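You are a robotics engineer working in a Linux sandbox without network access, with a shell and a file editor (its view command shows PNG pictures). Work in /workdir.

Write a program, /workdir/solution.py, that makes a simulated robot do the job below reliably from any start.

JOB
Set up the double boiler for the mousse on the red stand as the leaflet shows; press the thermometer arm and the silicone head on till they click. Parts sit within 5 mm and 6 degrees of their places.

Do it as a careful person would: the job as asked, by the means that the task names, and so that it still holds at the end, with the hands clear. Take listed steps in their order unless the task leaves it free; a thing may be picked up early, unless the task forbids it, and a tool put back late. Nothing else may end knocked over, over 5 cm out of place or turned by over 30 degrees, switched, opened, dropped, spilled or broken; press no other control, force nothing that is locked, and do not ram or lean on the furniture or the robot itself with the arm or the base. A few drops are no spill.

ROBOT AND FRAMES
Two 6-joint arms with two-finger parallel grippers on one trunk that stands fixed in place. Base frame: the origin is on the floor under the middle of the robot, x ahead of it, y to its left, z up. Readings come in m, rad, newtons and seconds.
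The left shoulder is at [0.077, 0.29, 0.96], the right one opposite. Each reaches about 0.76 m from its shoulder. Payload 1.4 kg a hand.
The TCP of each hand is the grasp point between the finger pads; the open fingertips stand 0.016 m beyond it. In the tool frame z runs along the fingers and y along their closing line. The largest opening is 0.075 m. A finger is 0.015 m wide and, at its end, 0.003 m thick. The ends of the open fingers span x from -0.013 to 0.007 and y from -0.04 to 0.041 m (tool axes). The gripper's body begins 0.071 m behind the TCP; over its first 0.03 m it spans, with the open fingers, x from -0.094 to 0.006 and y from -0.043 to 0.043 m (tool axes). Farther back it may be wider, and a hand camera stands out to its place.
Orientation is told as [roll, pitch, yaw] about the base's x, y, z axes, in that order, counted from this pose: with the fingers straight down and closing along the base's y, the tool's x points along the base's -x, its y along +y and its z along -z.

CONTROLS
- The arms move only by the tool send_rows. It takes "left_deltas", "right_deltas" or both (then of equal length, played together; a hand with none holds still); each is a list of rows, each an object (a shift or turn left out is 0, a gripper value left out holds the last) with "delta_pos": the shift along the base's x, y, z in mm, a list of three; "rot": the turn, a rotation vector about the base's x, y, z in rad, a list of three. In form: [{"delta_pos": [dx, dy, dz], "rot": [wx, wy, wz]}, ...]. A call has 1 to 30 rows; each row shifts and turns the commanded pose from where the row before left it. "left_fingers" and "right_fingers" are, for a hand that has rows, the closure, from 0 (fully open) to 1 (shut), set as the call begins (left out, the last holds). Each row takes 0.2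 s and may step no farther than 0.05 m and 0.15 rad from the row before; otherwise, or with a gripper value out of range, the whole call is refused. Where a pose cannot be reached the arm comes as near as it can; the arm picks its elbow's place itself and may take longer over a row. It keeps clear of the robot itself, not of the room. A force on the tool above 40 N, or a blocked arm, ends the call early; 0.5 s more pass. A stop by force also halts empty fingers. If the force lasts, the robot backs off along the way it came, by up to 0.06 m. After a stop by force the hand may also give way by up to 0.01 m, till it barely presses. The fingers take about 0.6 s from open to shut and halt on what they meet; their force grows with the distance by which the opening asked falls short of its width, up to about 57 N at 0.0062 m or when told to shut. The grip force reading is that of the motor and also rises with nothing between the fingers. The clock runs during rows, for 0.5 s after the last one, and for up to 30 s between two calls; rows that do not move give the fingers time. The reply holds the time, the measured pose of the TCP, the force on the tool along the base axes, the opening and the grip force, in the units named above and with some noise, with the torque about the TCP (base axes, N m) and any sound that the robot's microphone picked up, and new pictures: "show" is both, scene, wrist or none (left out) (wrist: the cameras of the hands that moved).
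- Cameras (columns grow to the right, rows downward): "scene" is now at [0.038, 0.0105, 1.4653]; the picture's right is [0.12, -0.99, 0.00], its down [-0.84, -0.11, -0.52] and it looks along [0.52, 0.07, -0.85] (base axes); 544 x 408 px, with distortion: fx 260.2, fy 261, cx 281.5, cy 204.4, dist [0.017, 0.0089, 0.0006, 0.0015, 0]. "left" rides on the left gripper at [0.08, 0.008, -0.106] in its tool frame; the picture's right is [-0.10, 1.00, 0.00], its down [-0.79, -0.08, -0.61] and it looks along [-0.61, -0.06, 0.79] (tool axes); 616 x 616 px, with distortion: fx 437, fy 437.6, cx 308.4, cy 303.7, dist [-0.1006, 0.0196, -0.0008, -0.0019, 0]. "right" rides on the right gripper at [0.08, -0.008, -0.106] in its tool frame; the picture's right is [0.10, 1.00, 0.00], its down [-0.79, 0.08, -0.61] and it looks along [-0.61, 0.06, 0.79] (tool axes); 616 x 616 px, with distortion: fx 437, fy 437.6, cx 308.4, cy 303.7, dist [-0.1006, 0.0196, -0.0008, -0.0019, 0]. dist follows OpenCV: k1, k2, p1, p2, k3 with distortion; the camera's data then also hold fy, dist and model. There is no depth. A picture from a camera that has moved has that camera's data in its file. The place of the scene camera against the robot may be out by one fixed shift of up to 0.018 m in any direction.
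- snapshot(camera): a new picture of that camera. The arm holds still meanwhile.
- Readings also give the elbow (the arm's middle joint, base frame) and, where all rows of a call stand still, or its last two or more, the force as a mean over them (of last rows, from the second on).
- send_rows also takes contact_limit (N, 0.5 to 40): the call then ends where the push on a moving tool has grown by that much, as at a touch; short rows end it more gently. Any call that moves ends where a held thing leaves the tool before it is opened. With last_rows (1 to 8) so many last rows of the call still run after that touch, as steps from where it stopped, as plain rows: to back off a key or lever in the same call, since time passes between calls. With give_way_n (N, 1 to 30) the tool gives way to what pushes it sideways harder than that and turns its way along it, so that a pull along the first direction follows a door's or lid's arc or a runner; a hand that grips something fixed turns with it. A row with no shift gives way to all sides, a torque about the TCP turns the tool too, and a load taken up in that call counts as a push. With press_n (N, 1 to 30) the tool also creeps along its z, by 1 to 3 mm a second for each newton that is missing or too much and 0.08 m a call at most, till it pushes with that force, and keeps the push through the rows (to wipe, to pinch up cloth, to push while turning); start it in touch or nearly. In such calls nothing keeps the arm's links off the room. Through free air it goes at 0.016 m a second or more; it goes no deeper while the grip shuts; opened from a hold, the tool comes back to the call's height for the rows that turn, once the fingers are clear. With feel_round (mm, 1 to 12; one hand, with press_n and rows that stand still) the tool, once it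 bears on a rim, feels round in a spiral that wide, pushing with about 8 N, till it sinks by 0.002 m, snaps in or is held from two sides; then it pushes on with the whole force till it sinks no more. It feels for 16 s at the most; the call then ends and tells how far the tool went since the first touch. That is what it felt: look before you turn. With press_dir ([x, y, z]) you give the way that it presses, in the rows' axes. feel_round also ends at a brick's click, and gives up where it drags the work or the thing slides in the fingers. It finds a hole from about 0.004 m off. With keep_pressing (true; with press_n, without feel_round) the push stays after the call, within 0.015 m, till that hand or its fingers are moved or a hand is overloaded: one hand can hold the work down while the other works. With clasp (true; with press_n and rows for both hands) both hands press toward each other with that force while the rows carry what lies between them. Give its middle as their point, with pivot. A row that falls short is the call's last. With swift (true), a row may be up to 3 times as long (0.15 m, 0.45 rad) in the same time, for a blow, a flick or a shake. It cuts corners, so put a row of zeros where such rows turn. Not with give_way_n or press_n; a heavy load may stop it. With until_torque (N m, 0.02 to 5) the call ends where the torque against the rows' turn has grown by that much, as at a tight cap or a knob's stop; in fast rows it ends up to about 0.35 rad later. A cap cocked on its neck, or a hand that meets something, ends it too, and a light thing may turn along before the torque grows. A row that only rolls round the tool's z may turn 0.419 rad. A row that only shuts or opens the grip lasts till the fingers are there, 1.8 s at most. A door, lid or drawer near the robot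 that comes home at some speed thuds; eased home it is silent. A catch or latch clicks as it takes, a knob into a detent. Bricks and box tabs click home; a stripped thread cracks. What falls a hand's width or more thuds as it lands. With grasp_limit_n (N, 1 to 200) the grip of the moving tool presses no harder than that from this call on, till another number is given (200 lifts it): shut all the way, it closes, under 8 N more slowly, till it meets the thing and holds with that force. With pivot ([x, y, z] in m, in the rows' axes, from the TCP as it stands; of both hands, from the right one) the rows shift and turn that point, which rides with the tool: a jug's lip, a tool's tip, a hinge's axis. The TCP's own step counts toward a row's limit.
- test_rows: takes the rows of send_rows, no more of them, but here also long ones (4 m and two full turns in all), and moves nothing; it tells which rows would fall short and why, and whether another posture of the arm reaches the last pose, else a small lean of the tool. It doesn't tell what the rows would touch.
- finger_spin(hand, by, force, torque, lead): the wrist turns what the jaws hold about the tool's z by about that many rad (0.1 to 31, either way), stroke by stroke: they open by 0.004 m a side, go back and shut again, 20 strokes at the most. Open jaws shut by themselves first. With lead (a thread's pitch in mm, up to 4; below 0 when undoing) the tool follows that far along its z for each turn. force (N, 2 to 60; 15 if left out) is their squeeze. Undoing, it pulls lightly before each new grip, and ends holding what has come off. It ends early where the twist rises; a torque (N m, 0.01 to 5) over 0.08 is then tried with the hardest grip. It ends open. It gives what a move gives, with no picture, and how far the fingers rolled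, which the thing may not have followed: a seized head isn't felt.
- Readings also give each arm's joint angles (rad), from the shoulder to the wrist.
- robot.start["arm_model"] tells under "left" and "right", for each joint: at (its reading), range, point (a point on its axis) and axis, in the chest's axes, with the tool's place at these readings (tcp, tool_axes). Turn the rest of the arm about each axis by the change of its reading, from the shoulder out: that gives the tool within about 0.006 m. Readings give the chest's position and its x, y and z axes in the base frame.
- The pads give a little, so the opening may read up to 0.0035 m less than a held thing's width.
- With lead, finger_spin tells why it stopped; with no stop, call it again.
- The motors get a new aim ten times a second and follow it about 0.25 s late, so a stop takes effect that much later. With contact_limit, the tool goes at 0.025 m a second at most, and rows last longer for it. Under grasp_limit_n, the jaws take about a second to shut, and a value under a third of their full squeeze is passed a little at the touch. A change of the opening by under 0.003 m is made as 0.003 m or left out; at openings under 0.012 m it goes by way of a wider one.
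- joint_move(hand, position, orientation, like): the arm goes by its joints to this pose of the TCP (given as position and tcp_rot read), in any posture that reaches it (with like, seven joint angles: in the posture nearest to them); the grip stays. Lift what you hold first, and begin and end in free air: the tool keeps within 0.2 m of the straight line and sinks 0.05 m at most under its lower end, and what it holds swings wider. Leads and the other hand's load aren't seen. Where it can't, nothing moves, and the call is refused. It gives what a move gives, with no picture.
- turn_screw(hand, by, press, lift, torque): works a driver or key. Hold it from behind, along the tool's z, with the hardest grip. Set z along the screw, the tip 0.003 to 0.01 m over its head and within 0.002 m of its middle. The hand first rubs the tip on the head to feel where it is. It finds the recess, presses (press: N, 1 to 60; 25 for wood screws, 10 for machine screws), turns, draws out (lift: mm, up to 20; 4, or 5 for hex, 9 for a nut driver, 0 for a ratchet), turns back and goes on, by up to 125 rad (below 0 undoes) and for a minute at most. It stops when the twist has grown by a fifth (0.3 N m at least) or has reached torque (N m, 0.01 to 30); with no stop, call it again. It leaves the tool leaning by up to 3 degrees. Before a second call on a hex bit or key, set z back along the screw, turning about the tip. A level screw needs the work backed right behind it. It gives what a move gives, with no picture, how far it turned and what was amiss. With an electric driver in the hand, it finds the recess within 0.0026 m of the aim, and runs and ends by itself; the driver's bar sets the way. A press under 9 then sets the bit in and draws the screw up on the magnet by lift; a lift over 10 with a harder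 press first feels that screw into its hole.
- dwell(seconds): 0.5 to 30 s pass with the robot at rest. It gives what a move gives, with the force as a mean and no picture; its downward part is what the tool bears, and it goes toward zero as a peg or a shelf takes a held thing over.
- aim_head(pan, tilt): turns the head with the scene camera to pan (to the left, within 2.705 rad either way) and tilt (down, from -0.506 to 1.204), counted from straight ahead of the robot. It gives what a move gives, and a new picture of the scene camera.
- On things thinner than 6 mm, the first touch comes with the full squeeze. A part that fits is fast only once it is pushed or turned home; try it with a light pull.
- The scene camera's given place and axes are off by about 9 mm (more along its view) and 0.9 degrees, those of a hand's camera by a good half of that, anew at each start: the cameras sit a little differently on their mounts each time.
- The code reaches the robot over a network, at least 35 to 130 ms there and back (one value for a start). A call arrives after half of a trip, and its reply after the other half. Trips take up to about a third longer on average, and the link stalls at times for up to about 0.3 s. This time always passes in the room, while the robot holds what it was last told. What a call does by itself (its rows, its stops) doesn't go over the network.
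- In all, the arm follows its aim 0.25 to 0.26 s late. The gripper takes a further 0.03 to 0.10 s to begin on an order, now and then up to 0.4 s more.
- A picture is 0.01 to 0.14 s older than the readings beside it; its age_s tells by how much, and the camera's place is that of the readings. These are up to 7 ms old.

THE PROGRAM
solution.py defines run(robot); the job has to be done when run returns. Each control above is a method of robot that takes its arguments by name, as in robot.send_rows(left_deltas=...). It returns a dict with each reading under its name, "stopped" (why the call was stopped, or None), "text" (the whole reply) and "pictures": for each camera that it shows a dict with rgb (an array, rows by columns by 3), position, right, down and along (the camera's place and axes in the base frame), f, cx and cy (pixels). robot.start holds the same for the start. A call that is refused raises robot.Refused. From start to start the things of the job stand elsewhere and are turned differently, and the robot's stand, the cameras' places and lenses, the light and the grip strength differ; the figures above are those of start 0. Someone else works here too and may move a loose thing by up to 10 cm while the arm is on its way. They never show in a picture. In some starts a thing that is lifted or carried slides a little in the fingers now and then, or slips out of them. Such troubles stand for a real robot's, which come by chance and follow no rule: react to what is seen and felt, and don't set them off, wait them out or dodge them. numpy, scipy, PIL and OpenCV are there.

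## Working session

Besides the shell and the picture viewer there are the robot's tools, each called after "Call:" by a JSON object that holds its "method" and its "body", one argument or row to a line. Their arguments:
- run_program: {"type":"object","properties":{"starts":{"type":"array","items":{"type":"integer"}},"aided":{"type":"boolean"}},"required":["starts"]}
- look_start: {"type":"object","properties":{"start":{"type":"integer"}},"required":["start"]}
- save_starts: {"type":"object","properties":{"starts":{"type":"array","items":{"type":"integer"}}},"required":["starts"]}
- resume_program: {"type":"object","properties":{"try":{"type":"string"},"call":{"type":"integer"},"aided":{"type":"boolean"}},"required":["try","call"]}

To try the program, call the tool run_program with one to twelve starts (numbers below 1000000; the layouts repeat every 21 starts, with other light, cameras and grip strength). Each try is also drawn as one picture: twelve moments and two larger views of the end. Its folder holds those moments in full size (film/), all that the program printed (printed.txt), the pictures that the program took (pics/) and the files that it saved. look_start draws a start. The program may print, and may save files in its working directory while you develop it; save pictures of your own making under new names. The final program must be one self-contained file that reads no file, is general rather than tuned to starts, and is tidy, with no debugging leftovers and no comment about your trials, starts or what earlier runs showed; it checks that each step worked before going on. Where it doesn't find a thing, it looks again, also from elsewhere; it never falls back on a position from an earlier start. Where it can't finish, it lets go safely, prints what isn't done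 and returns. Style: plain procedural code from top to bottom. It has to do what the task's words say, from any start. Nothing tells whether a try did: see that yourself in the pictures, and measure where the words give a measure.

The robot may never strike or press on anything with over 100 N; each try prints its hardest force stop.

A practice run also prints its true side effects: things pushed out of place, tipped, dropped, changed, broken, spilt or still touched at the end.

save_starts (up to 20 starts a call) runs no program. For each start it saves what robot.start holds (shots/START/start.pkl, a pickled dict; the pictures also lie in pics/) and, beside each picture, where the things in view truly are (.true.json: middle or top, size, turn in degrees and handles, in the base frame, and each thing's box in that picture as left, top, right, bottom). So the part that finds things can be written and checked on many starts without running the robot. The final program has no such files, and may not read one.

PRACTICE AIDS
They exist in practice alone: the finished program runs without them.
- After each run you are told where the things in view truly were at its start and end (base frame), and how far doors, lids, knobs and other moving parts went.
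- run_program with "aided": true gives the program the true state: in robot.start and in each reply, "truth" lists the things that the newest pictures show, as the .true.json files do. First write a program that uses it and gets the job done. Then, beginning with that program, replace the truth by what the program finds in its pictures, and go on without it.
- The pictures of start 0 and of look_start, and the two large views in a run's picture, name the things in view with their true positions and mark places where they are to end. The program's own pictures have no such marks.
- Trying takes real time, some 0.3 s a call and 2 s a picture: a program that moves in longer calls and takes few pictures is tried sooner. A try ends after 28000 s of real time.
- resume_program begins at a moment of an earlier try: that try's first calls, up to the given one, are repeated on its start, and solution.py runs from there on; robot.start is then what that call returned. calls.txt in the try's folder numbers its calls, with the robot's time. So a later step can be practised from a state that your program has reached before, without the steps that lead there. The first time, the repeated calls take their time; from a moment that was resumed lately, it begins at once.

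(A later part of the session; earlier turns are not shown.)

```bash
cd /workdir; cat src/80*
```

```text
# ---------------------------------------------------------------- picking and placing

def opening(w, hand, thing, T, grip):
    """The opening that shares the free room fairly between the thing and its neighbours."""
    room, q = surroundings(w, hand, [thing.name], sink=0.015), within_range(w, hand, T)
    widths = np.minimum(grip.width + np.array([0.006, 0.009, 0.012, 0.016, 0.02, 0.026]), OPEN)
    return float(max(widths, key=lambda b: min((b - grip.width) / 2, 1.5 * clearance(room, hand, q, tool_balls(hand, b)))))


def way_out(w, hand, T, width):
    """The direction in which the open hand comes clear best from a grip."""
    room, balls = surroundings(w, hand, sink=0.008), tool_balls(hand, width)

    def crowding(way):
        postures = [within_range(w, hand, shifted(T, d * way)) for d in (0.01, 0.02, HOVER, 0.05)]
        return sum(np.exp(-clearance(room, hand, q, balls) / 0.006) for q in postures)

    return min([UP, unit(UP - T[:3, 2]), -T[:3, 2]], key=crowding)


def work_fingers(w, hand, width, force):
    """Opens or shuts the fingers at rest; False if that was stopped."""
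    return send(w, {hand: [{"delta_pos": [0, 0, 0]}] * 6}, **closure(hand, width), grasp_limit_n=force)["whole"]


def ease(w, hand):
    """Takes all push off an arm."""
    drive(w, hand, [true_joints(w, hand)] * 2, carried=0)


def release(w, hand, thing, grip):
    """Opens the fingers and draws the hand clear."""
    arm = w.arms[hand]
    ease(w, hand)
    if arm.held:
        pose, arm.held = pose_of(w, thing), None
        set_pose(w, thing, pose, doubt(pose, pose[:3, 3], np.eye(3), [0.002] * 3 + [0.03] * 3))
    T = tool_pose(w, hand)
    width = opening(w, hand, thing, T, grip)
    work_fingers(w, hand, width, 200)
    drive_freely(w, hand, line(w, hand, shifted(T, 0.05 * way_out(w, hand, T, width)), 0.005))


def grip_frame(w, thing, move):
    """Where the tool has to be to grip a thing: short of touching what it lies on, and well down a thin utensil."""
    pose = nearest_alike(thing, pose_of(w, thing), move.start)
    T, balls = pose @ move.grip.tool, tool_balls(move.hand, move.grip.width + 0.008)
    spare = (distances(supports(w), apply(T, balls[:, :3])) - balls[:, 3]).min()
    sunk = min(distances(supports(w), apply(pose, thing.kind.points)).min(), 0)
    deeper = np.clip(spare - 0.002, 0, 0.003) if thing.kind.floor else np.clip(spare - sunk, -0.004, 0)
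    return shifted(T, deeper * pose[:3, :3] @ move.grip.down)


def pick(w, thing, move):
    """Goes over a thing, looks at it twice on the way down, and grips it."""
    hand, grip = move.hand, move.grip
    arm, w.heard = w.arms[hand], ""
    park(w, OTHER[hand])
    planned = T = grip_frame(w, thing, move)
    width = opening(w, hand, thing, T, grip)
    way = way_out(w, hand, T, width)
    for height, fingers in [(0.09, OPEN), (HOVER, max(width, 0.04))]:
        travel(w, hand, over(w, hand, T, way, height, tool_balls(hand, fingers)), **closure(hand, fingers))
        watch(w, photograph(w, hand), thing)
        if thing.missed:
            raise Setback(f"the {thing.name} is not where it was")
        T, room = grip_frame(w, thing, move), work_rooms(w, thing)[0][hand]
        gap = clearance(room, hand, within_range(w, hand, T), tool_balls(hand, grip.width + 0.008))
        change = np.linalg.norm(untwist(inverse(planned) @ T) * [1, 1, 1, 0.06, 0.06, 0.06])
        if change > 0.015 or gap < min(move.gap - 0.003, -0.001):
            raise Setback(f"the {thing.name} lies differently")
    settle(w, hand, shifted(T, HOVER * way), FINGERTIP, 0.0015)
    drive_freely(w, hand, line(w, hand, shifted(T, 0.003 * way), 0.005), **closure(hand, width))
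    settle(w, hand, T, FINGERTIP, 0.001, 0.0008, tries=4)
    off = miss(w, hand, T, FINGERTIP)
    if off[2] > 0.002:
        ease(w, hand)
    shut = np.linalg.norm(off) < 0.006 and off[2] < 0.004 and work_fingers(w, hand, 0, thing.kind.squeeze)
    if not (shut and max(grip.width - 0.007, 0.0003) < arm.width < grip.width + 0.005):
        w.mishaps.append(T)
        release(w, hand, thing, grip)
        thing.missed = True
        raise Setback(f"the fingers did not get hold of the {thing.name}")
    origin = nearest_alike(thing, pose_of(w, thing), move.start)
    pose = twist(untwist(inverse(tool_pose(w, hand)) @ origin @ grip.tool) * [1, 0, 1, 0, 1, 0]) @ inverse(grip.tool)
    set_pose(w, thing, pose, doubt(pose, FINGERTIP, np.eye(3), [0.0015, 0.0007, 0.0015, 0.03, 0.03, 0.03]), hand)
    loosen(w, thing, doubt(np.eye(4), grip.centre, np.eye(3), [0] * 5 + [grip.swing]))
    thing.handled = True
    arm.held, arm.grip, arm.hold_width, arm.origin = thing, grip, arm.width, origin


def lift(w, thing):
    """Raises a thing straight up, out of whatever it stands in; looks how it sits in the fingers, and ahead."""
    hand, pose, error = thing.hand, pose_of(w, thing), place_error(w, thing)
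    depth = thing.kind.lead - error[2] if np.linalg.norm(error[:2]) < 0.02 else 0
    if thing.name == "thermometer" and pose[2, 2] > 0.9:
        depth = max(depth, TABLE + HOLDER[2] + thing.kind.lead - pose[2, 3])
    drive_freely(w, hand, line(w, hand, shifted(tool_pose(w, hand), (0.015 + max(depth, 0.02)) * UP), 0.006))
    check_hold(w, hand)
    watch(w, photograph(w, hand), thing)
    watch(w, photograph(w, "scene"))


def second_view(w, hand, point, directions, but):
    """Takes a hand to where it sees a point from the side, if it can from another side than it did before."""
    def liking(rays, q):
        return sum(2.5 * (unit(rays[:, :2]) @ unit(d[:2])) ** 2 for d in directions[-2:]) - 1.5 * rays[:, 2]

    for distance, slant in [((0.19, 0.26), (0.6, 1.25)), ((0.22, 0.4), (0.3, 1.4))]:
        q = viewpoints(w, hand, point, distance, slant, liking, but)[0]
        if q is not None:
            travel(w, hand, q, **closure(hand, OPEN))
            directions.append(point - (tool_pose(w, hand) @ camera_mount(w, hand))[:3, 3])
            return


def line_up(w, thing, directions):
    """Brings a held thing just over its place, as seen from its own hand and from two sides by the other one."""
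    hand, kind = thing.hand, thing.kind
    stand, base, seen, misses = w.things["stand"], w.things[w.steps[thing.name][0]], 0, 0
    for i in range(6):
        if i < 2 or not seen:
            second_view(w, OTHER[hand], apply(goal_of(w, thing), (kind.lead + 0.012) * UP), directions, [thing.name])
        seen += watch(w, photograph(w, hand, OTHER[hand]), base, thing) > 0 and max(stand.seen, base.seen) > 0
        check_hold(w, hand)
        if stand.missed:
            seen, misses = 0, misses + 1
            if misses == 2:
                break
            continue
        T = raised(home_of(w, thing), kind.lead + (0.006 if seen else 0.02)) @ inverse(thing.pose)
        off = miss(w, hand, T, thing.pose[:3, 3])
        if i and seen and np.linalg.norm(off[:2]) < kind.play * (1 + i / 4) and off[2] < 0.005:
            break
        if not settle(w, hand, T, thing.pose[:3, 3], kind.play) and i:
            return False
    return seen > 0


def sink(w, thing, place, height, push):
    """Lowers a held thing to a height over a place, leaning on it if it stays above; gives the height reached."""
    hand = thing.hand
    path = line(w, hand, raised(place, height) @ inverse(thing.pose), 0.004)
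    drive(w, hand, path)
    if height == 0 or (pose_of(w, thing) - place)[2, 3] > height + 0.003:
        drive(w, hand, path[-1:] * 3, push=np.linspace(push / 3, push, 3), carried=0.5)
    check_hold(w, hand)
    return (pose_of(w, thing) - place)[2, 3]


def press_home(w, hand, T):
    """Presses down and eases off again, a little harder each time, until a click is heard."""
    for force in (17, 21, 25, 29):
        if "snap" not in w.heard:
            stroke = force * np.array([0.3, 0.6, 0.8, 1, 1, 1, 1, 1, 0.7, 0.4, 0.1, 0])
            drive(w, hand, [within_range(w, hand, T)] * len(stroke), push=stroke, carried=0)


def lay_down(w, thing, place):
    hand = thing.hand
    arm = w.arms[hand]
    travel(w, hand, over(w, hand, place @ inverse(thing.pose), UP, 0.025, moving_balls(w, hand)))
    watch(w, photograph(w, hand), thing)
    settle(w, hand, raised(place, 0.012) @ inverse(thing.pose), FINGERTIP, 0.002)
    sink(w, thing, place, 0, 1.5)
    release(w, hand, thing, arm.grip)
    thing.missed = thing.lost = abs(tilt_of(place) - thing.kind.rests[0]) > 20


def carry(w, thing):
    """Takes a held thing over its place, in the turn in which it goes in best."""
    hand = thing.hand
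    way = ways_to_put(w, thing, as_held=True).get((hand, HELD))
    if not way:
        raise Setback(f"the place of the {thing.name} is out of reach in this grip")
    T = way.pose @ inverse(thing.pose)
    travel(w, hand, over(w, hand, T, UP, thing.kind.lead + 0.025, moving_balls(w, hand)))
    w.arms[hand].bound = [within_range(w, hand, T)]


def enter(w, thing):
    """Carries a lifted thing to its place and starts it into it. If the stand is gone, it waits aside meanwhile."""
    hand, lead, directions = thing.hand, thing.kind.lead, []
    aside = true_joints(w, hand)
    for _ in range(3):
        carry(w, thing)
        if line_up(w, thing, directions):
            if sink(w, thing, home_of(w, thing), max(lead - 0.011, 0), 3) < max(lead - 0.005, 0.004):
                return
        w.arms[hand].bound = []
        park(w, OTHER[hand])
        loosen(w, thing, 2 * leeway_of(w, thing))
        lift(w, thing)
        if w.things["stand"].missed:
            travel(w, hand, aside)
        check_fixtures(w)
    w.mishaps.append(home_of(w, thing) @ inverse(thing.pose))
    raise Setback(f"the {thing.name} does not go in")


def seat(w, thing):
    """Lowers a held thing all the way into its place, presses it home if it has to click, lets go and looks at it."""
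    hand, kind, home = thing.hand, thing.kind, home_of(w, thing)
    arm = w.arms[hand]
    if kind.lead > 0.01:
        sink(w, thing, home, 0, kind.press)
    thing.pressed = can_press(thing, arm.grip)
    if thing.pressed:
        press_home(w, hand, home @ inverse(thing.pose))
    thing.clicked = kind.clicks and "snap" in w.heard
    release(w, hand, thing, arm.grip)
    arm.bound = []
    thing.allowed = min(thing.allowed + 0.12, 1)
    beside = [other for other in known(w) if other.on_stand and other is not thing
              and (other.kind is kind or other.name == w.steps[thing.name][0])]
    thing.missed = watch(w, photograph(w, hand, OTHER[hand]), *beside, thing) < 0.4 or not sits(w, thing)
```

```bash
cd /workdir; cat src/90*
```

```text
# ---------------------------------------------------------------- the job

def is_done(w, thing):
    return thing.on_stand and not thing.missed and sits(w, thing)


def free_hands(w):
    """After a setback: lays a held thing down, at worst where it came from, and takes the hands up out of the way."""
    for hand, arm in w.arms.items():
        arm.bound = []
        for last in (False, False, True):
            try:
                if arm.held:
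                    lift(w, arm.held)
                    lay_down(w, arm.held, arm.origin if last else choose_move(w, arm.held, True, arm.origin).stop)
                T = tool_pose(w, hand)
                if T[2, 3] < TABLE + 0.15:
                    travel(w, hand, over(w, hand, T, UP, TABLE + 0.19 - T[2, 3], moving_balls(w, hand)))
            except Setback as setback:
                print(setback)


def handle(w, thing, early):
    """Takes a part in hand once: to press it home, to put it in its place, or to lay it down for a better grip."""
    press = choose_press(w, thing)
    move = press or choose_move(w, thing, early)
    pick(w, thing, move)
    if not press:
        lift(w, thing)
        check_fixtures(w)
        stop = choose_move(w, thing, early, move.stop).stop
        if stop is not None:
            lay_down(w, thing, stop)
            return
        enter(w, thing)
    seat(w, thing)


def bring(w, thing, early=False):
    """Works on a part until it is seen to sit in its place or, if early, until it lies within easy reach."""
    for _ in range(10):
        try:
            check_fixtures(w)
            if thing.missed:
                find_again(w, thing)
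            if is_done(w, thing) or thing.clicked:
                return
            handle(w, thing, early)
            if early:
                return
        except Setback as setback:
            print(setback)
            free_hands(w)
            thing.missed = True
            if thing.hand:
                break
    raise Setback(f"the {thing.name} could not be put in its place")


def assemble(w):
    """Goes through the leaflet's steps. Parts that earlier ones would shut in are fetched forward first."""
    parts = [w.things[name] for name in w.steps]
    order_chunks(w)
    for thing in parts:
        if least_cost(ways_to_pick(w, thing, True)) > max(least_cost(ways_to_pick(w, thing)) + 3, 7):
            bring(w, thing, early=True)
    for i, thing in enumerate(parts):
        for part in parts[i::-1]:
            if part.kind is thing.kind:
                bring(w, part)


def review(w):
    """Looks the whole set-up over, and sets right what has shifted since and bears no other part."""
    parts = [w.things[name] for name in w.steps]
    bearing = ["bowl"] + [base for base, _ in w.steps.values()]
    look_round(w, w.things["stand"], *parts)
    for thing in parts:
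        thing.allowed = 1
        if not is_done(w, thing):
            thing.missed = not look_round(w, thing, w.things[w.steps[thing.name][0]])
        if not is_done(w, thing) and thing.name not in bearing:
            bring(w, thing)


def run(robot):
    w = new_world(robot)
    try:
        survey(w)
        assemble(w)
        review(w)
    except Setback as setback:
        print(setback)
    for hand in SIDE:
        try:
            park(w, hand)
        except Setback as setback:
            print(setback)
    left = [name for name in w.steps if not is_done(w, w.things[name])]
    print("Not done: " + ", ".join(left) if left else "The double boiler is set up.")
```

```bash
cd /workdir; cat src/60*; cat src/30*
```

```text
# ---------------------------------------------------------------- moving the soft arms

def load_lead(w, hand, q, push, carried):
    """How far the motors' aim must lie off a posture to carry the held thing and to push down by `push` newtons."""
    thing = w.arms[hand].held
    if not thing:
        return np.zeros(6)
    middle, foot = apply(forward(hand, q) @ thing.pose, [thing.kind.middle, np.zeros(3)])
    weight = 9.81 * thing.kind.mass * carried
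    return (weight * jacobian(hand, q, middle)[2] - push * jacobian(hand, q, foot)[2]) / STIFFNESS


def drive(w, hand, path, push=0.0, carried=1.0, **options):
    """Takes an arm through true joint angles, each joint led by what its friction asks. False if it was stopped."""
    arm = w.arms[hand]
    last, way, slack, aims = true_joints(w, hand), np.zeros(6), arm.slack, [arm.aim]
    free_run = np.maximum(0.003 - w.x[arm.at + BACKLASH], 0.001)
    for q, force in zip(path, np.broadcast_to(push, len(path))):
        way = np.clip(way + (q - last) / 0.0022, -1, 1)
        slack = np.clip(slack + (q - last) / free_run, -1, 1)
        lead = load_lead(w, hand, q, force, carried)
        lead += arm.bias + (np.clip(lead, -arm.friction, arm.friction) if force > 5 else arm.friction * way)
        aim = np.clip(q - joint_error(w, hand, q, slack) + lead, LOWEST - [0, 0, 0.12, 0.045, 0.05, 0.05], HIGHEST + 0.04)
        step = untwist(inverse(forward(hand, aims[-1])) @ forward(hand, aim))
        pieces = int(max(np.linalg.norm(step[:3]) / 0.047, np.linalg.norm(step[3:]) / 0.143)) + 1
        aims += list(np.linspace(aims[-1], aim, pieces + 1)[1:])
        last = q
    frames = [forward(hand, aim) for aim in aims]
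    rows = [{"delta_pos": (1000 * (b - a)[:3, 3]).tolist(), "rot": untwist(b @ inverse(a))[3:].tolist()}
            for a, b in zip(frames, frames[1:])]
    for i in range(0, len(rows), 30):
        if not send(w, {hand: rows[i:i + 30]}, **options)["whole"]:
            return False
    arm.aim, arm.way = aims[-1], way
    return True


def drive_freely(w, hand, path, **options):
    """A move through free air; where it ends tells how the joints' friction is hereabouts."""
    arm = w.arms[hand]
    if not drive(w, hand, path + path[-1:], **options):
        return False
    short = np.clip(path[-1] - true_joints(w, hand), -0.03, 0.03)
    arm.bias = np.clip(arm.bias + 0.35 * short, -MOST_BIAS, MOST_BIAS)
    arm.friction = np.clip(arm.friction + 0.2 * short * arm.way, 0.6 * FRICTION, 2 * FRICTION)
    return True


def line(w, hand, T, step=0.008):
    """Joint angles along the straight way to a tool frame."""
    now = tool_pose(w, hand)
    change = untwist(inverse(now) @ T)
    count = int(max(np.linalg.norm(change[:3]) / step, np.linalg.norm(change[3:]) / (8 * step))) + 1
    return [within_range(w, hand, now @ twist(change * (i + 1) / count)) for i in range(count)]


def miss(w, hand, T, point):
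    """How far a point of the tool is from where the frame T would have it."""
    return apply(tool_pose(w, hand), point) - apply(T, point)


def settle(w, hand, T, point, play, height=0.002, tries=8):
    """Nudges the tool toward a frame until a point on it is within `play` of its place sideways."""
    arm, goal = w.arms[hand], within_range(w, hand, T)
    before = arm.bias, arm.friction
    for i in range(tries):
        off = miss(w, hand, T, point)
        turn = np.linalg.norm(untwist(inverse(forward(hand, goal)) @ tool_pose(w, hand))[3:])
        if max(np.linalg.norm(off[:2]) / play, abs(off[2]) / height, turn / (0.01 + 5 * play)) < 1 + i / tries:
            return True
        if (i > 2 and np.linalg.norm(off) > 0.007) or not drive_freely(w, hand, line(w, hand, T)):
            break
    arm.bias, arm.friction = before
    return np.linalg.norm(miss(w, hand, T, point)) < 3 * play + 0.001


def closure(hand, width):
    return {hand + "_fingers": float(np.clip(1 - width / OPEN, 0, 1))}


def check_hold(w, hand):
    arm = w.arms[hand]
    if arm.held and arm.width < min(arm.grip.width - 0.002, 0.6 * arm.hold_width):
        thing, arm.held = arm.held, None
        set_pose(w, thing, pose_of(w, thing), 0)
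        thing.missed = thing.lost = True
        raise Setback(f"the {thing.name} slipped out of the fingers")


def travel(w, hand, goal, **options):
    """Takes an arm to a posture round all obstacles; the other arm makes room first if it has to."""
    other = OTHER[hand]
    far_off = np.abs(true_joints(w, other) - parked(other)).max() > 0.2
    for _ in range(3):
        try:
            path = route(w, hand, goal)
        except Setback:
            if not far_off or w.arms[other].held:
                raise
            far_off = False
            drive_freely(w, other, route(w, other, parked(other)))
            continue
        arrived = drive_freely(w, hand, path, **options)
        check_hold(w, hand)
        if arrived:
            return
    raise Setback(f"the {hand} arm was stopped on its way")


def park(w, hand):
    if np.abs(true_joints(w, hand) - parked(hand)).max() > 0.2 and not w.arms[hand].held:
        travel(w, hand, parked(hand))


def viewpoints(w, hand, point, distance, slant, liking=None, but=()):
    """The best posture from which a hand's camera has a free view of a point, and its cost.

    distance and slant (from straight above) are ranges; liking adds a cost by direction and posture.
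    """
    count = 2500
    around, slant = w.rng.uniform(-np.pi, np.pi, count), w.rng.uniform(*slant, count)
    turns = Rotation.from_euler("ZYZ", np.c_[around, np.pi - slant, w.rng.uniform(-np.pi, np.pi, count)]).as_matrix()
    rays, cameras = turns[:, :, 2], np.tile(np.eye(4), (count, 1, 1))
    cameras[:, :3, :3] = turns @ rx(-0.3)
    cameras[:, :3, 3] = point - rays * w.rng.uniform(*distance, (count, 1))
    q = joints_for(hand, cameras @ inverse(camera_mount(w, hand)))
    costs = strain(w, hand, q) + 0.4 * np.linalg.norm(q - true_joints(w, hand), axis=1)
    costs += liking(rays, q) if liking else 0
    room, other = surroundings(w, hand), OTHER[hand]
    sight = gather(solids_of(w, [thing for thing in known(w) if thing.name not in but])
                   + ball_solids(arm_balls(other, true_joints(w, other), tool_balls(other, w.arms[other].width)), 0))
    for k in np.argsort(costs)[:400]:
        if np.isfinite(costs[k]) and clearance(room, hand, q[k], tool_balls(hand, OPEN)) > 0.035:
            way = np.linspace(point - 0.03 * rays[k], cameras[k, :3, 3], 40)
            if w.clutter or distances(sight, way).min() > 0.004:
                return q[k], costs[k]
    return None, np.inf


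def look(w, hands, point, distance, slant, **options):
    """Takes the best placed of the hands to where it sees a point, and gives its picture (None if there is none)."""
    views = {hand: viewpoints(w, hand, point, distance, slant, **options) for hand in hands if not w.arms[hand].held}
    hand = min(views, key=lambda h: views[h][1])
    if views[hand][0] is None:
        return None
    travel(w, hand, views[hand][0], **closure(hand, OPEN))
    return photograph(w, hand)[0]


# ---------------------------------------------------------------- what is known, and how well

# An arm's 30 entries in the filter: per joint its zero, its chance error, its give under load
# and its backlash; then the shift of its camera on the mount.
ZERO, CHANCE, GIVE, BACKLASH, MOUNT = np.arange(30).reshape(5, 6)
CHANCE_SPREAD = np.array([1.0, 1.2, 1.5, 2, 2, 2]) / 1000
ARM_USUAL = np.r_[np.zeros(12), 0, 4, 4, 0, 0, 0, 2.5, 1, 0.3, 0.3, 1.2, 1.2, np.zeros(6)] / 1000
ARM_SPREAD = np.r_[17, 32, 38, 42, 22, 42, 1000 * CHANCE_SPREAD, 0.1, 3, 4, 15, 10, 10,
                   0.7, 0.7, 0.8, 1, 0.8, 0.8, 3, 3, 5.5, 6, 6, 6] / 1000
SCENE = np.arange(60, 66)
SCENE_SPREAD = np.array([8, 8, 12, 12, 12, 12]) / 1000


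def new_world(robot):
    kinds = catalogue()
    w = SimpleNamespace(robot=robot, rng=np.random.default_rng(0), steps=leaflet_steps(), arms={}, things={},
                        clutter=0.15, left_limit=0.42, greys={"scene": [], "left": [], "right": []}, heard="", mishaps=[])
    for i, hand in enumerate(SIDE):
        q = joints_for(hand, read_tool(robot.start, hand))
        mount = inverse(read_tool(robot.start, hand)) @ read_camera(robot.start["pictures"][hand])
        w.arms[hand] = SimpleNamespace(at=30 * i, q=q, aim=q, slack=np.zeros(6), bias=np.zeros(6),
                                       friction=FRICTION.copy(), mount=mount, width=OPEN, held=None, bound=[])
    for i, name in enumerate(kinds):
        w.things[name] = SimpleNamespace(name=name, kind=kinds[name], at=66 + 6 * i + np.arange(6),
                                         pose=None, hand=None, on_stand=False, missed=False, lost=False, merits=[], heading=X,
                                         seen=0, handled=False, clicked=False, pressed=False, allowed=0.64)
    w.x = np.r_[ARM_USUAL, ARM_USUAL, np.zeros(6 + 6 * len(kinds))]
    w.P = np.diag(np.r_[ARM_SPREAD, ARM_SPREAD, SCENE_SPREAD, np.ones(6 * len(kinds))] ** 2)
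    take_readings(w, robot.start)
    return w


def read_tool(reply, hand):
    R = Rotation.from_euler("xyz", reply[hand + "_tcp_rot"]).as_matrix()
    return frame(reply[hand + "_position"], R @ np.diag([-1.0, 1, -1]))


def read_camera(shot):
    return frame(shot["position"], Rotation.from_matrix(np.c_[shot["right"], shot["down"], shot["along"]]).as_matrix())


def take_readings(w, reply):
    """Notes where the arms have got to; the farther an arm went, the more its chance errors are new."""
    w.heard += str(reply.get("heard", ""))
    for hand, arm in w.arms.items():
        q = joints_for(hand, read_tool(reply, hand))
        moved = np.maximum(np.abs(q - arm.q) - 0.001, 0)
        kept = np.exp(-np.minimum(moved / 0.03, 0.15) - np.linalg.norm(moved) / 0.6)
        i = arm.at + CHANCE
        w.x[i] *= kept
        w.P[i] *= kept[:, None]
        w.P[:, i] *= kept
        w.P[i, i] += (1 - kept ** 2) * CHANCE_SPREAD ** 2
        arm.slack = np.clip(arm.slack + (q - arm.q) / 0.003, -1, 1)
        arm.q, arm.width = q, reply[hand + "_width"]
    return reply


def send(w, rows, **options):
    """Plays rows for one or both hands. After a call that was cut short, both arms are aimed at where they are."""
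    reply = take_readings(w, w.robot.send_rows(**{hand + "_deltas": rows[hand] for hand in rows}, **options))
    reply["whole"] = not reply["stopped"] and "out of reach" not in reply["text"]
    for hand in () if reply["whole"] else SIDE:
        w.arms[hand].aim = joints_for(hand, read_tool(reply, hand))
        with suppress(w.robot.Refused):
            take_readings(w, w.robot.joint_move(hand=hand, position=reply[hand + "_position"],
                                                orientation=reply[hand + "_tcp_rot"], like=reply[hand + "_joint angles"]))
    return reply


def weight_torque(hand, q):
    points, axes, T = joint_frames(hand, q)
    middles = np.vstack([(points[1:4] + points[2:5]) / 2, points[4], apply(T, [-0.04, 0, -0.09])])
    levers = np.einsum("jlk,jk->jl", middles - points[:, None], np.cross(axes, UP))
    return 9.81 * np.triu(levers, -1) @ LINK_MASS


def joint_error(w, hand, q, slack):
    x = w.x[w.arms[hand].at:]
    return x[ZERO] + x[CHANCE] + x[GIVE] * weight_torque(hand, q) - x[BACKLASH] * slack


def true_joints(w, hand):
    arm = w.arms[hand]
    return arm.q + joint_error(w, hand, arm.q, arm.slack)


def tool_pose(w, hand):
    return forward(hand, true_joints(w, hand))


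def tool_sway(w, hand):
    """How the tool moves with each entry of the filter."""
    arm = w.arms[hand]
    J = jacobian(hand, true_joints(w, hand), np.zeros(3))
    sway = np.zeros((6, len(w.x)))
    sway[:, arm.at:arm.at + 24] = np.hstack([J, J, J * weight_torque(hand, arm.q), -J * arm.slack])
    return sway


def camera_mount(w, hand):
    return w.arms[hand].mount @ twist(w.x[w.arms[hand].at + MOUNT])


def camera_pose(w, pic):
    if pic.camera == "scene":
        return pic.told @ twist(w.x[SCENE])
    return tool_pose(w, pic.camera) @ camera_mount(w, pic.camera)


def camera_sway(w, pic):
    on_hand = pic.camera in SIDE
    sway = tool_sway(w, pic.camera) if on_hand else np.zeros((6, len(w.x)))
    sway[:, w.arms[pic.camera].at + MOUNT if on_hand else SCENE] = adjoint(camera_pose(w, pic))
    return sway


def pose_of(w, thing):
    """A thing's frame in the room. It is kept against the tool that holds it or the stand that bears it."""
    if thing.hand:
        return tool_pose(w, thing.hand) @ thing.pose
    return w.things["stand"].pose @ thing.pose if thing.on_stand else thing.pose


def middle_of(w, thing):
    return apply(pose_of(w, thing), thing.kind.middle)


def thing_sway(w, thing):
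    sway = tool_sway(w, thing.hand) if thing.hand else np.zeros((6, len(w.x)))
    for moved in [thing] + [w.things["stand"]] * thing.on_stand:
        sway[:, moved.at] = adjoint(pose_of(w, moved))
    return sway


def known(w):
    return [thing for thing in w.things.values()
            if thing.pose is not None and not (thing.on_stand and w.things["stand"].pose is None)]


def doubt(T, about, axes, spread):
    """The covariance of a frame that may shift along the axes and turn round them about a point."""
    A = adjoint(inverse(T) @ frame(about, axes))
    return A @ np.diag(np.square(spread)) @ A.T


def set_pose(w, thing, T, covariance, hand=None):
    thing.pose, thing.hand = T, hand
    thing.on_stand = thing.missed = thing.lost = False
    if thing.name in w.steps and not hand:
        on_stand = inverse(w.things["stand"].pose) @ T
        if (np.abs(apply(on_stand, thing.kind.middle)[:2]) < [0.08, 0.165]).all():
            thing.pose, thing.on_stand = on_stand, True
    w.P[thing.at] = 0
    w.P[:, thing.at] = 0
    loosen(w, thing, covariance)


def loosen(w, thing, covariance):
    w.P[np.ix_(thing.at, thing.at)] += covariance


def correct(w, A, covariance, change, information):
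    """The filter's step for a fit that moved a frame by `change`; A ties that frame to the entries."""
    PA = w.P @ A.T
    w.x += PA @ np.linalg.solve(covariance, change)
    w.P -= PA @ information @ np.linalg.solve(np.eye(6) + covariance @ information, PA.T)
    w.P = (w.P + w.P.T) / 2
    for thing in known(w):
        thing.pose = thing.pose @ twist(w.x[thing.at])
    w.x[SCENE[-1] + 1:] = 0


def goal_of(w, thing):
    base, T = w.steps[thing.name]
    return pose_of(w, w.things[base]) @ T


def nearest_alike(thing, T, other):
    """Of the frames in which a thing looks as it does in T, the one that is nearest to another."""
    R, step = T[:3, :3].T @ other[:3, :3], 2 * np.pi / thing.kind.turns
    angle = np.arctan2(R[1, 0] - R[0, 1], R[0, 0] + R[1, 1])
    return T @ frame(R=rz(angle if thing.kind.turns > 10 else step * round(angle / step)))


def home_of(w, thing):
    return nearest_alike(thing, goal_of(w, thing), pose_of(w, thing))


def place_error(w, thing):
    """Shift of a part's middle and its turn, against its place."""
    T = inverse(home_of(w, thing)) @ pose_of(w, thing)
    return np.r_[apply(T, thing.kind.middle) - thing.kind.middle, untwist(T)[3:]]


def is_near(w, thing, aside, height, turn):
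    error = place_error(w, thing)
    return np.linalg.norm(error[:2]) < aside and abs(error[2]) < height and np.linalg.norm(error[3:]) < turn


def sits(w, thing):
    """Whether a part has clicked, if it has to, and is within the allowed share of 5 mm and 6 degrees of its place."""
    return is_near(w, thing, *thing.allowed * np.array([0.005, 0.005, np.radians(6)])) and thing.clicked == thing.kind.clicks
```

```bash
cd /workdir; cat src/00*; sed -n 1,248p src/20*
```

```text
"""Sets up the double boiler on the red stand as the leaflet shows.

The outlines of the known parts are fitted to the pictures. One Kalman filter keeps the
places of all things together with the errors of the arms and cameras. Each part is picked
up, seen again in the fingers, brought over its place, put in and checked.
Frames are 4 x 4 matrices in metres; shapes are written in millimetres.
"""
from contextlib import suppress
from functools import lru_cache
from itertools import permutations
from types import SimpleNamespace

import cv2
import numpy as np
from scipy.sparse.csgraph import dijkstra
from scipy.spatial import ConvexHull
from scipy.spatial.transform import Rotation

X, Y, UP = np.eye(3)
TABLE = 0.74
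SIDE = {"left": 1.0, "right": -1.0}
OTHER = {"left": "right", "right": "left"}

# The arm: link lengths, joint ranges, stiffness (N m / rad) and the lead that overcomes friction (rad).
UPPER_ARM, WRIST = 0.264, 0.074
FOREARM = np.array([-0.06, 0, 0.245])
TOOL = np.array([0.044, 0, 0.1663])
LOWEST = np.array([-1.3, -0.7, 0.42, -1.48, 0.1, -2.0])
HIGHEST = np.array([1.5, 1.95, 2.7, 1.49, 3.04, 2.0])
LINK_MASS = np.array([1.47, 0.98, 0.47, 0.40, 0.75])
STIFFNESS = np.array([80.0, 80, 80, 10, 10, 10])
FRICTION = np.array([5, 20, 16, 16, 10, 11]) / 1000
MOST_BIAS = np.array([12, 25, 30, 40, 35, 30]) / 1000
OPEN = 0.075
FINGERTIP = 0.012 * UP
HOLDER = np.array([0.1045, 0.0677, 0.013])

# Sections of a finger: z, front x, back x, inner y, outer y (mm, y from the pad).
FINGER = np.array([(-70, 5.5, -88, 5, 23), (-45, 5.4, -62.3, 3.55, 20.94), (-12.54, 5.23, -29.59, 0.83, 7.55),
                   (1.68, 5.16, -19, 0.46, 5.06), (14.52, 5.1, -5.65, 0.12, 2.81)])


class Setback(Exception):
    """A step did not work out."""


# ---------------------------------------------------------------- shapes of the things

def loft(rings, hides=True, spacing=2.0, crease=0.6):
    """A surface through rings of points: samples of its edges, and its hull for telling what it hides.

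    A sample holds its place, its direction, the normals of its two faces, whether it is sharp, and its length.
    """
    rings = np.array(rings, float) / 1000
    V = np.concatenate([0 * rings[:1] + rings[0].mean(0), rings, 0 * rings[:1] + rings[-1].mean(0)])
    W = np.roll(V, -1, 1)
    N = unit(np.cross(W[1:] - V[:-1], V[1:] - W[:-1]) * 1e6)
    a, b, n1, n2 = [np.vstack([around.reshape(-1, 3), along.reshape(-1, 3)]) for around, along in
                    [(V[1:-1], V[1:-2]), (W[1:-1], V[2:-1]), (N[:-1], N[1:-1]), (N[1:], np.roll(N, 1, 1)[1:-1])]]
    length = np.linalg.norm(b - a, axis=1)
    n = np.maximum(1, (1000 * length / spacing + 0.377).astype(int))
    i = np.repeat(np.arange(len(n)), n)
    share = (np.arange(len(i)) - (np.cumsum(n) - n)[i] + 0.5) / n[i]
    sharp = (n1 * n2).sum(1) < np.cos(crease)
    edges = np.c_[a[i] + (b - a)[i] * share[:, None], np.c_[unit(b - a), n1, n2, sharp, length / n][i]]
    corners = rings[:, ::max(1, rings.shape[1] // 24)].reshape(-1, 3)
    return edges, [np.unique(ConvexHull(corners).equations.round(5), axis=0)] if hides else []


def lathe(profile, x=0, y=0, n=48, **options):
    a = np.arange(n) * 2 * np.pi / n
    return loft([np.c_[x + r * np.cos(a), y + r * np.sin(a), z + 0 * a] for r, z in profile], **options)


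def block(profile, x=0, y=0, **options):
    corners = [(1, 1), (-1, 1), (-1, -1), (1, -1)]
    return loft([[(x + a * u / 2, y + b * v / 2, z) for a, b in corners] for u, v, z in profile], **options)


def plate(u, v, height, radii):
    corners = [(1, 1), (-1, 1), (-1, -1), (1, -1)]
    return loft([[(a * (u / 2 - r) + (r - inset) * np.cos(t), b * (v / 2 - r) + (r - inset) * np.sin(t), z)
                  for i, ((a, b), r) in enumerate(zip(corners, radii)) for t in np.linspace(i, i + 1, 8) * np.pi / 2]
                 for inset, z in [(1, 0), (0, 1), (0, height - 1), (1, height)]], spacing=4, crease=1)


def pot_handle(side):
    half = [(22, 61)] + [(11 + 11 * np.cos(a), 77 + 11 * np.sin(a)) for a in np.linspace(0, np.pi / 2, 5)]
    path = side * np.array(half + [(-x, y) for x, y in half[::-1]])
    a = np.arange(12) * np.pi / 6
    return loft([np.c_[x - 2.6 * dy * np.cos(a), y + 2.6 * dx * np.cos(a), 56 + 2.6 * np.sin(a)]
                 for (x, y), (dx, dy) in zip(path, unit(np.gradient(path, axis=0)))], hides=False, crease=3)


def above(piece, z, hides=True):
    """Only those edges of a piece that lie above z."""
    return piece[0][piece[0][:, 2] > z / 1000], piece[1] if hides else []


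def box(u, v, bottom, top, x=0, y=0, corner=0, wall=1e4, lean=0):
    """A solid to keep clear of: its frame, then its half sizes, corner radius, wall and padding."""
    middle = np.array([x, y, (bottom + top) / 2]) / 1000
    return frame(middle, ry(lean)), np.array([u / 2, v / 2, (top - bottom) / 2, corner, wall, 0]) / 1000


def drum(r, bottom, top, x=0, y=0, wall=1e4):
    return box(2 * r, 2 * r, bottom, top, x, y, r, wall)


def grips(centre, closing, down, past, width, cost=0.0, pitches=range(-40, 51, 5), best=15, final=True):
    """Ways to pinch a thing from above, for both senses of the closing line and many leans of the tool.

    The fingertips end `past` mm below the centre. Only a final grip serves to put the thing in its place.
    """
    found = []
    centre, down = np.array(centre) / 1000, np.array(down, float)
    for y in (closing, -closing):
        for pitch in pitches:
            R = np.c_[np.cross(y, down), y, down] @ ry(-np.radians(pitch))
            pad = np.array([-0.3 * past, 0, 16 - past]) / 1000
            tips = (np.array([[0.005, 0, 0.016], [-0.005, 0, 0.016]]) - pad) @ R.T @ down
            tool = frame(centre - R @ pad + (past / 1000 - tips.max()) * down, R)
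            found.append(SimpleNamespace(tool=tool, centre=centre, down=down, width=width / 1000,
                                         cost=cost + ((pitch - best) / 50) ** 2, final=final, swing=0.0))
    return found


def kind(pieces, solids=(), flat=False, **facts):
    """What is known of a sort of thing.

    turns: how often it looks alike in a full turn; rests: the turns about its y in which it can lie; stops: those in
    which it may be let go on the way; lead: how deep it goes into its place; play: how far off it may be on entering;
    press: the push that seats it; floor: the height at which a utensil usually lies; mouth and glass: radius and
    height of a vessel's opening.
    """
    edges = np.vstack([piece[0] for piece in pieces])
    size = np.ptp(edges[:, :3], axis=0)
    points = edges[:1, :3]
    apart = np.full(len(edges), np.inf)
    for _ in range(70):
        apart = np.minimum(apart, np.linalg.norm(edges[:, :3] - points[-1], axis=1))
        points = np.vstack([points, edges[apart.argmax(), :3]])
    usual = dict(turns=1, yaws=np.pi, rests=[0], stops=[0], floor=0.0, colour=(0, 0, 0), grips=[], clicks=False,
                 mass=0.02, squeeze=200, lead=0.0, play=0.001, press=2, vessel=False, glass=None, mouth=None,
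                 match=0.55)
    hulls = sum([piece[1] for piece in pieces], [])
    core = points[np.random.default_rng(0).integers(len(points), size=(3, 1500))].mean(0)
    core = core[np.any([(core @ faces[:, :3].T + faces[:, 3] < 0).all(1) for faces in hulls], 0)][:70]
    screens = hulls[:1] if "mouth" in facts else hulls[int(flat):]
    return SimpleNamespace(edges=edges, hulls=hulls, screens=screens, solids=solids, points=points, core=core, flat=flat,
                           middle=edges[:, :3].min(0) + size / 2, radius=np.linalg.norm(size) / 2, **{**usual, **facts})


def flat_grips(thickness, stations):
    """Grips on the narrow sides of a flat utensil, at stations of (z, width, cost)."""
    return sum([grips((0, 0, z), Y, X, thickness / 2 - 1, width, cost) for z, width, cost in stations], [])


def leaflet_kind():
    """The leaning leaflet. Its outline is faint against a wall, so the red stands that are printed on it count too."""
    face = frame([-97, 0, 2], ry(np.radians(30)))
    corners = np.array([(0, 117.9, 190.7), (0, 17.3, 187), (0, -79.4, 186.6), (0, 129.6, 97), (0, -78.2, 98.7),
                        (0, -179.9, 98.6), (0, 25.2, 9.6), (0, -84.5, 12)])
    strokes = [(corner, way) for corner in corners for way in [(0, 58, 12), (0, -11, 18.5)]]
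    strokes += [((0, -197, 68.3), (0, 85, 0)), ((0, -197, 23.2), (0, 85, 0)), ((0, -197, 23.2), (0, 0, 45))]
    printed = [np.r_[apply(face, start + along * unit(way)) / 1000, face[:3, :3] @ unit(way), np.tile(-face[:3, 0], 2), 1, 0.012]
               for start, way in np.array(strokes) for along in np.arange(6, np.linalg.norm(way) - 2, 3)]
    sheet = loft([apply(face, [(4, 210, z), (0, 210, z), (0, -210, z), (4, -210, z)]) for z in (0, 302)], spacing=6)
    shape = kind([sheet, (np.array(printed), []), above(block([(180, 420, 0), (180, 420, 3)], 6, spacing=6), 2.9)],
                 [box(14, 430, -22, 290, -20, lean=np.radians(30)), box(193, 420, 0, 3)],
                 colour=(-0.15, 0.45, -0.22), yaws=0.6)
    spots = np.vstack([corners + [0, 3, 13], corners + [0, 29, 14], [(0, -162, z) for z in (32, 41, 50, 59)]])
    shape.core = apply(face, spots) / 1000
    return shape


def skew_grips():
    """Grips askew on the round end of the thermometer arm. Fingers that shut over its bar swing it round."""
    found = []
    for skew in (-0.45, -0.17, 0.17, 0.45):
        for grip in grips((0, 75.3, 7), rz(skew) @ X, -UP, 5, 20.6, 5):
            grip.final = abs(skew) < 0.2 or grip.tool[1, 2] < -0.3
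            grip.swing = abs(skew) / 3
            found.append(grip)
    return found


def catalogue():
    stand = kind(
        [plate(170, 340, 6, [42, 42, 20.7, 20.7]),
         above(lathe([(72.2, 6), (72.2, 13.9), (68, 13.9), (66.3, 11), (66.3, 6)], 0, 82.5, n=96), 6.1, False),
         above(lathe([(32.7, 6), (32.7, 13.9), (28.7, 13.9), (27.3, 11), (27.3, 6)], -40.8, -97.4), 6.1, False),
         above(lathe([(7, 6), (7, 149)], 0, -27.75, n=24), 6.1),
         block([(8, 8, 149), (8, 8, 160.3), (4.2, 4.2, 163)], 0, -27.75),
         above(block([(14.6, 34.7, 6), (14.6, 34.7, 49), (9.8, 29.9, 49), (6.6, 26.7, 46)], 52, -67.5), 6.1),
         above(block([(17.5, 28.7, 6), (17.5, 28.7, 49), (12.7, 23.9, 49), (9.5, 20.7, 46)], 52, -132.5), 6.1)],
        [box(170, 340, -10, 6, corner=20), drum(72.2, 0, 14, 0, 82.5, 6), drum(32.7, 0, 14, -40.8, -97.4, 5.4),
         drum(7, 0, 163, 0, -27.75), box(14.6, 34.7, 0, 49, 52, -67.5), box(17.5, 28.7, 0, 49, 52, -132.5)],
        flat=True, colour=(-0.45, 0.7, -0.33))
    platter = kind([plate(60, 180, 8, [12.5] * 4)], [box(60, 180, -10, 8, corner=12)],
                   flat=True, turns=2, colour=(0.45, 0.03, -0.05))
    rest = kind(
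        [block([(280, 200, 0), (280, 200, 8)], spacing=4), lathe([(15.7, 8), (15.7, 107)], 104.5, 67.7, n=32)],
        [box(280, 200, -10, 8), drum(16, 0, 107, 104.5, 67.7, 10), box(8, 110, 0, 20, 51, -41.5),
         box(8, 110, 0, 20, -70, -41.5), box(8, 66, 0, 20, -62, 62), box(8, 66, 0, 20, -102, 62)],
        flat=True, colour=(-0.5, 0.2, -0.21))
    sag = ry(np.radians(11))
    pot = kind(
        [lathe([(57, 0), (62.3, 2.3), (64.6, 7.5), (64.6, 69)], n=72, crease=3),
         lathe([(65.3 + 3.5 * np.cos(a), 69.6 + 2.4 * np.sin(a)) for a in np.radians(range(-90, 200, 30))], n=72, crease=3),
         above(lathe([(60.3, 0), (60.3, 5.9)], n=72), 1, False), pot_handle(1), pot_handle(-1)],
        [drum(65, 0, 71, wall=3), drum(68.5, 68, 71, wall=6), drum(62, 0, 3),
         box(50, 26, 53, 59, 0, 78), box(50, 26, 53, 59, 0, -78)],
        grips=sum([grips(rz(a) @ [63.5, 0, 62], rz(a) @ sag @ X, rz(a) @ sag @ -UP, 14, 7, 0, range(0, 51, 10), 20)
                   for a in np.radians(range(-50, 51, 10))], []),
        turns=2, mass=0.3, lead=0.008, play=0.0015, press=3, vessel=True, mouth=(0.0635, 0.071), match=0.5,
        colour=(-0.1, 0.03, -0.03))
    bowl = kind(
        [lathe([(36, 0), (57.6, 12.5), (58.5, 36.6)], n=72, crease=3),
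         lathe([(58.5, 36.6), (71.3, 41.3), (72.2, 62.4)], n=72, crease=3),
         lathe([(76.3, 62.4), (76.3, 66), (71.6, 66), (71.6, 62.4)], n=72)],
        [drum(45, 0, 4), drum(59, 4, 40, wall=5), drum(72, 37, 43, wall=17), drum(74, 40, 66, wall=4)],
        grips=grips((73.5, 0, 58), ry(0.05) @ X, ry(0.05) @ -UP, 11, 5, pitches=range(0, 66, 5), best=20),
        turns=24, mass=0.25, lead=0.038, play=0.0015, press=3, vessel=True, glass=(0.0716, 0.066))
    cup = kind(
        [lathe([(23, 0), (25.1, 0.9), (26, 3), (26, 42), (22.8, 42), (22.8, 30)], crease=1)], [drum(26, 0, 42)],
        grips=grips((0, 0, 29), Y, -UP, 13, 52, pitches=range(-20, 51, 5), best=20),
        turns=24, mass=0.08, squeeze=20, lead=0.008, vessel=True, colour=(-0.1, 0.24, -0.45))
    chunk = kind(
        [block([(26, 26, 0), (26, 26, 5), (20.8, 20.8, 15.2)], spacing=1.5)], [box(26, 26, 0, 6), box(23, 23, 0, 15)],
        grips=grips((0, 0, 5), Y, -UP, 3.5, 26, best=20) + grips((0, 0, 5), Y, UP, 6, 26, 1)
        + grips((0, 0, 5), Y, X, 6, 26, 1),
        turns=4, rests=[0, 104, 180], stops=[0, 40, 115], mass=0.01, squeeze=15, colour=(-0.75, 0.16, -0.12))
    arm = kind(
        [block([(17.7, 75.8, 0), (17.7, 75.8, 14)], 0, 29), lathe([(10.3, 0), (10.3, 14), (6, 14), (2.5, 10)], 0, 75.3, n=32),
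         above(block([(8, 8, 10), (8, 8, 14)]), 13.9, False)],
        [box(17.7, 76, 0, 14, 0, 29), drum(10.3, 0, 14, 0, 75.3)],
        grips=sum([grips((0, y, 7), X, -UP, 5, 17.7, y / 10) for y in (1, 15, 35, 55)]
                  + [grips((0, y, 7), UP, down, 7, 14, y / 7) for y in (22, 35) for down in (X, -X)], skew_grips()),
        rests=[0, 90, -90], clicks=True, lead=0.014, play=0.0007, press=3, colour=(-0.8, 0.02, -0.01))
    thermometer = kind(
        [lathe([(0.5, 0), (1.55, 2), (1.55, 94)], n=16, crease=1), lathe([(4.7, 94), (4.7, 104)], n=24),
         lathe([(19.4, 104), (19.4, 114)])],
        [drum(2, 0, 104), drum(19.4, 104, 114)],
        grips=sum([grips((0, 0, 109), Y, ry(a) @ -UP, 8, 38.8, pitches=[15]) for a in np.radians(range(0, 181, 6))], [])
        + sum([grips((0, 0, z), Y, ry(a) @ -UP, 4, 3, 4, pitches=[15], final=False)
               for z in (25, 45, 65, 85) for a in np.radians(range(60, 181, 10))], []),
        turns=36, rests=[80, 155, 180], stops=[80, 105], squeeze=30, lead=0.094, press=1)
    handle = kind(
        [block([(5.7, 14, 0), (9, 19.8, 6), (9, 19.8, 148.5)]),
         block([(4, 12.1, 148.5), (4, 12.1, 172), (2.5, 8, 177)])],
        [box(9, 20, 0, 148.5), box(4, 12.7, 148, 177)],
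        grips=flat_grips(9, [(138, 20, 0), (120, 20, 0.3), (100, 20, 1), (70, 20, 1), (45, 20, 1.5)]),
        turns=2, rests=[90], stops=[90], floor=0.02, lead=0.043, play=0.0007, press=4, colour=(0.58, 0.02, -0.01))
    head = kind(
        [block([(11, 39.7, 0), (11, 50, 5.1), (11, 50, 45.5), (5.1, 50, 67.8), (3.6, 39.8, 76)])], [box(11, 50, 0, 76)],
        grips=flat_grips(11, [(16, 50, 0.2), (26, 50, 0), (34, 50, 0), (42, 50, 0.2)]),
        turns=2, rests=[90], stops=[90], floor=0.02, clicks=True, lead=0.028, play=0.0007, press=3,
        colour=(0.05, -0.02, 0.095))
    beech = kind(
        [block([(5.6, 17.5, 0), (6, 26, 6), (6, 26, 130)]),
         block([(6, 26, 130), (5.5, 44.5, 174), (5.5, 48.4, 222), (5.5, 37.5, 230)])],
        [box(6, 26, 0, 135), box(6, 38, 135, 160), box(6, 47, 160, 230)],
        grips=flat_grips(6, [(198, 46.5, 0), (184, 45.3, 0), (118, 26, 0), (90, 26, 0.5), (60, 26, 1.5)]),
        turns=2, rests=[90], stops=[90], floor=0.02, squeeze=28, lead=0.043, play=0.0007, press=4, colour=(0.3, 0.16, -0.27))
    return {"stand": stand, "leaflet": leaflet_kind(), "rest": rest, "platter": platter, "pot": pot, "bowl": bowl, "cup": cup,
            "beech spatula": beech, "spatula handle": handle, "silicone head": head, "thermometer arm": arm,
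            "chunk 1": chunk, "chunk 2": chunk, "chunk 3": chunk, "thermometer": thermometer}


def leaflet_steps():
    """The parts in the leaflet's order, each with the thing that it goes on and its frame on that thing."""
    steps = [("pot", "stand", (0, 82.5, 8), 0), ("bowl", "pot", (0, 0, 34), 0)]
    steps += [(f"chunk {i + 1}", "stand", rz(a) @ [0, 23, 0] + [0, 82.5, 47], a)
              for i, a in enumerate(np.radians([-120, 120, 0]))]
    steps += [("cup", "stand", (-40.8, -97.4, 7.5), 0), ("thermometer arm", "stand", (0, -27.75, 149), 0),
              ("thermometer", "thermometer arm", (0, 75.3, -80), 0), ("spatula handle", "stand", (52, -132.5, 7.5), 0),
              ("silicone head", "spatula handle", (0, 0, 149), 0), ("beech spatula", "stand", (52, -67.5, 7.5), 0)]
    return {name: (base, frame(np.array(p) / 1000, rz(a))) for name, base, p, a in steps}


@lru_cache(maxsize=None)
def finger_shape(width):
    pieces = []
    for side in (1, -1):
        rings = [[(x, side * (500 * width + y), z) for x, y in
                  [(front, outer), (back, min(outer, inner + 3)), (back, inner), (front, inner)][::side]]
                 for z, front, back, inner, outer in FINGER]
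        edges, hulls = above(loft(rings, spacing=1, crease=3), -40)
        edges[edges[:, 2] > 0.01, 13] *= 3
        pieces.append((edges, hulls))
    return kind(pieces)
```

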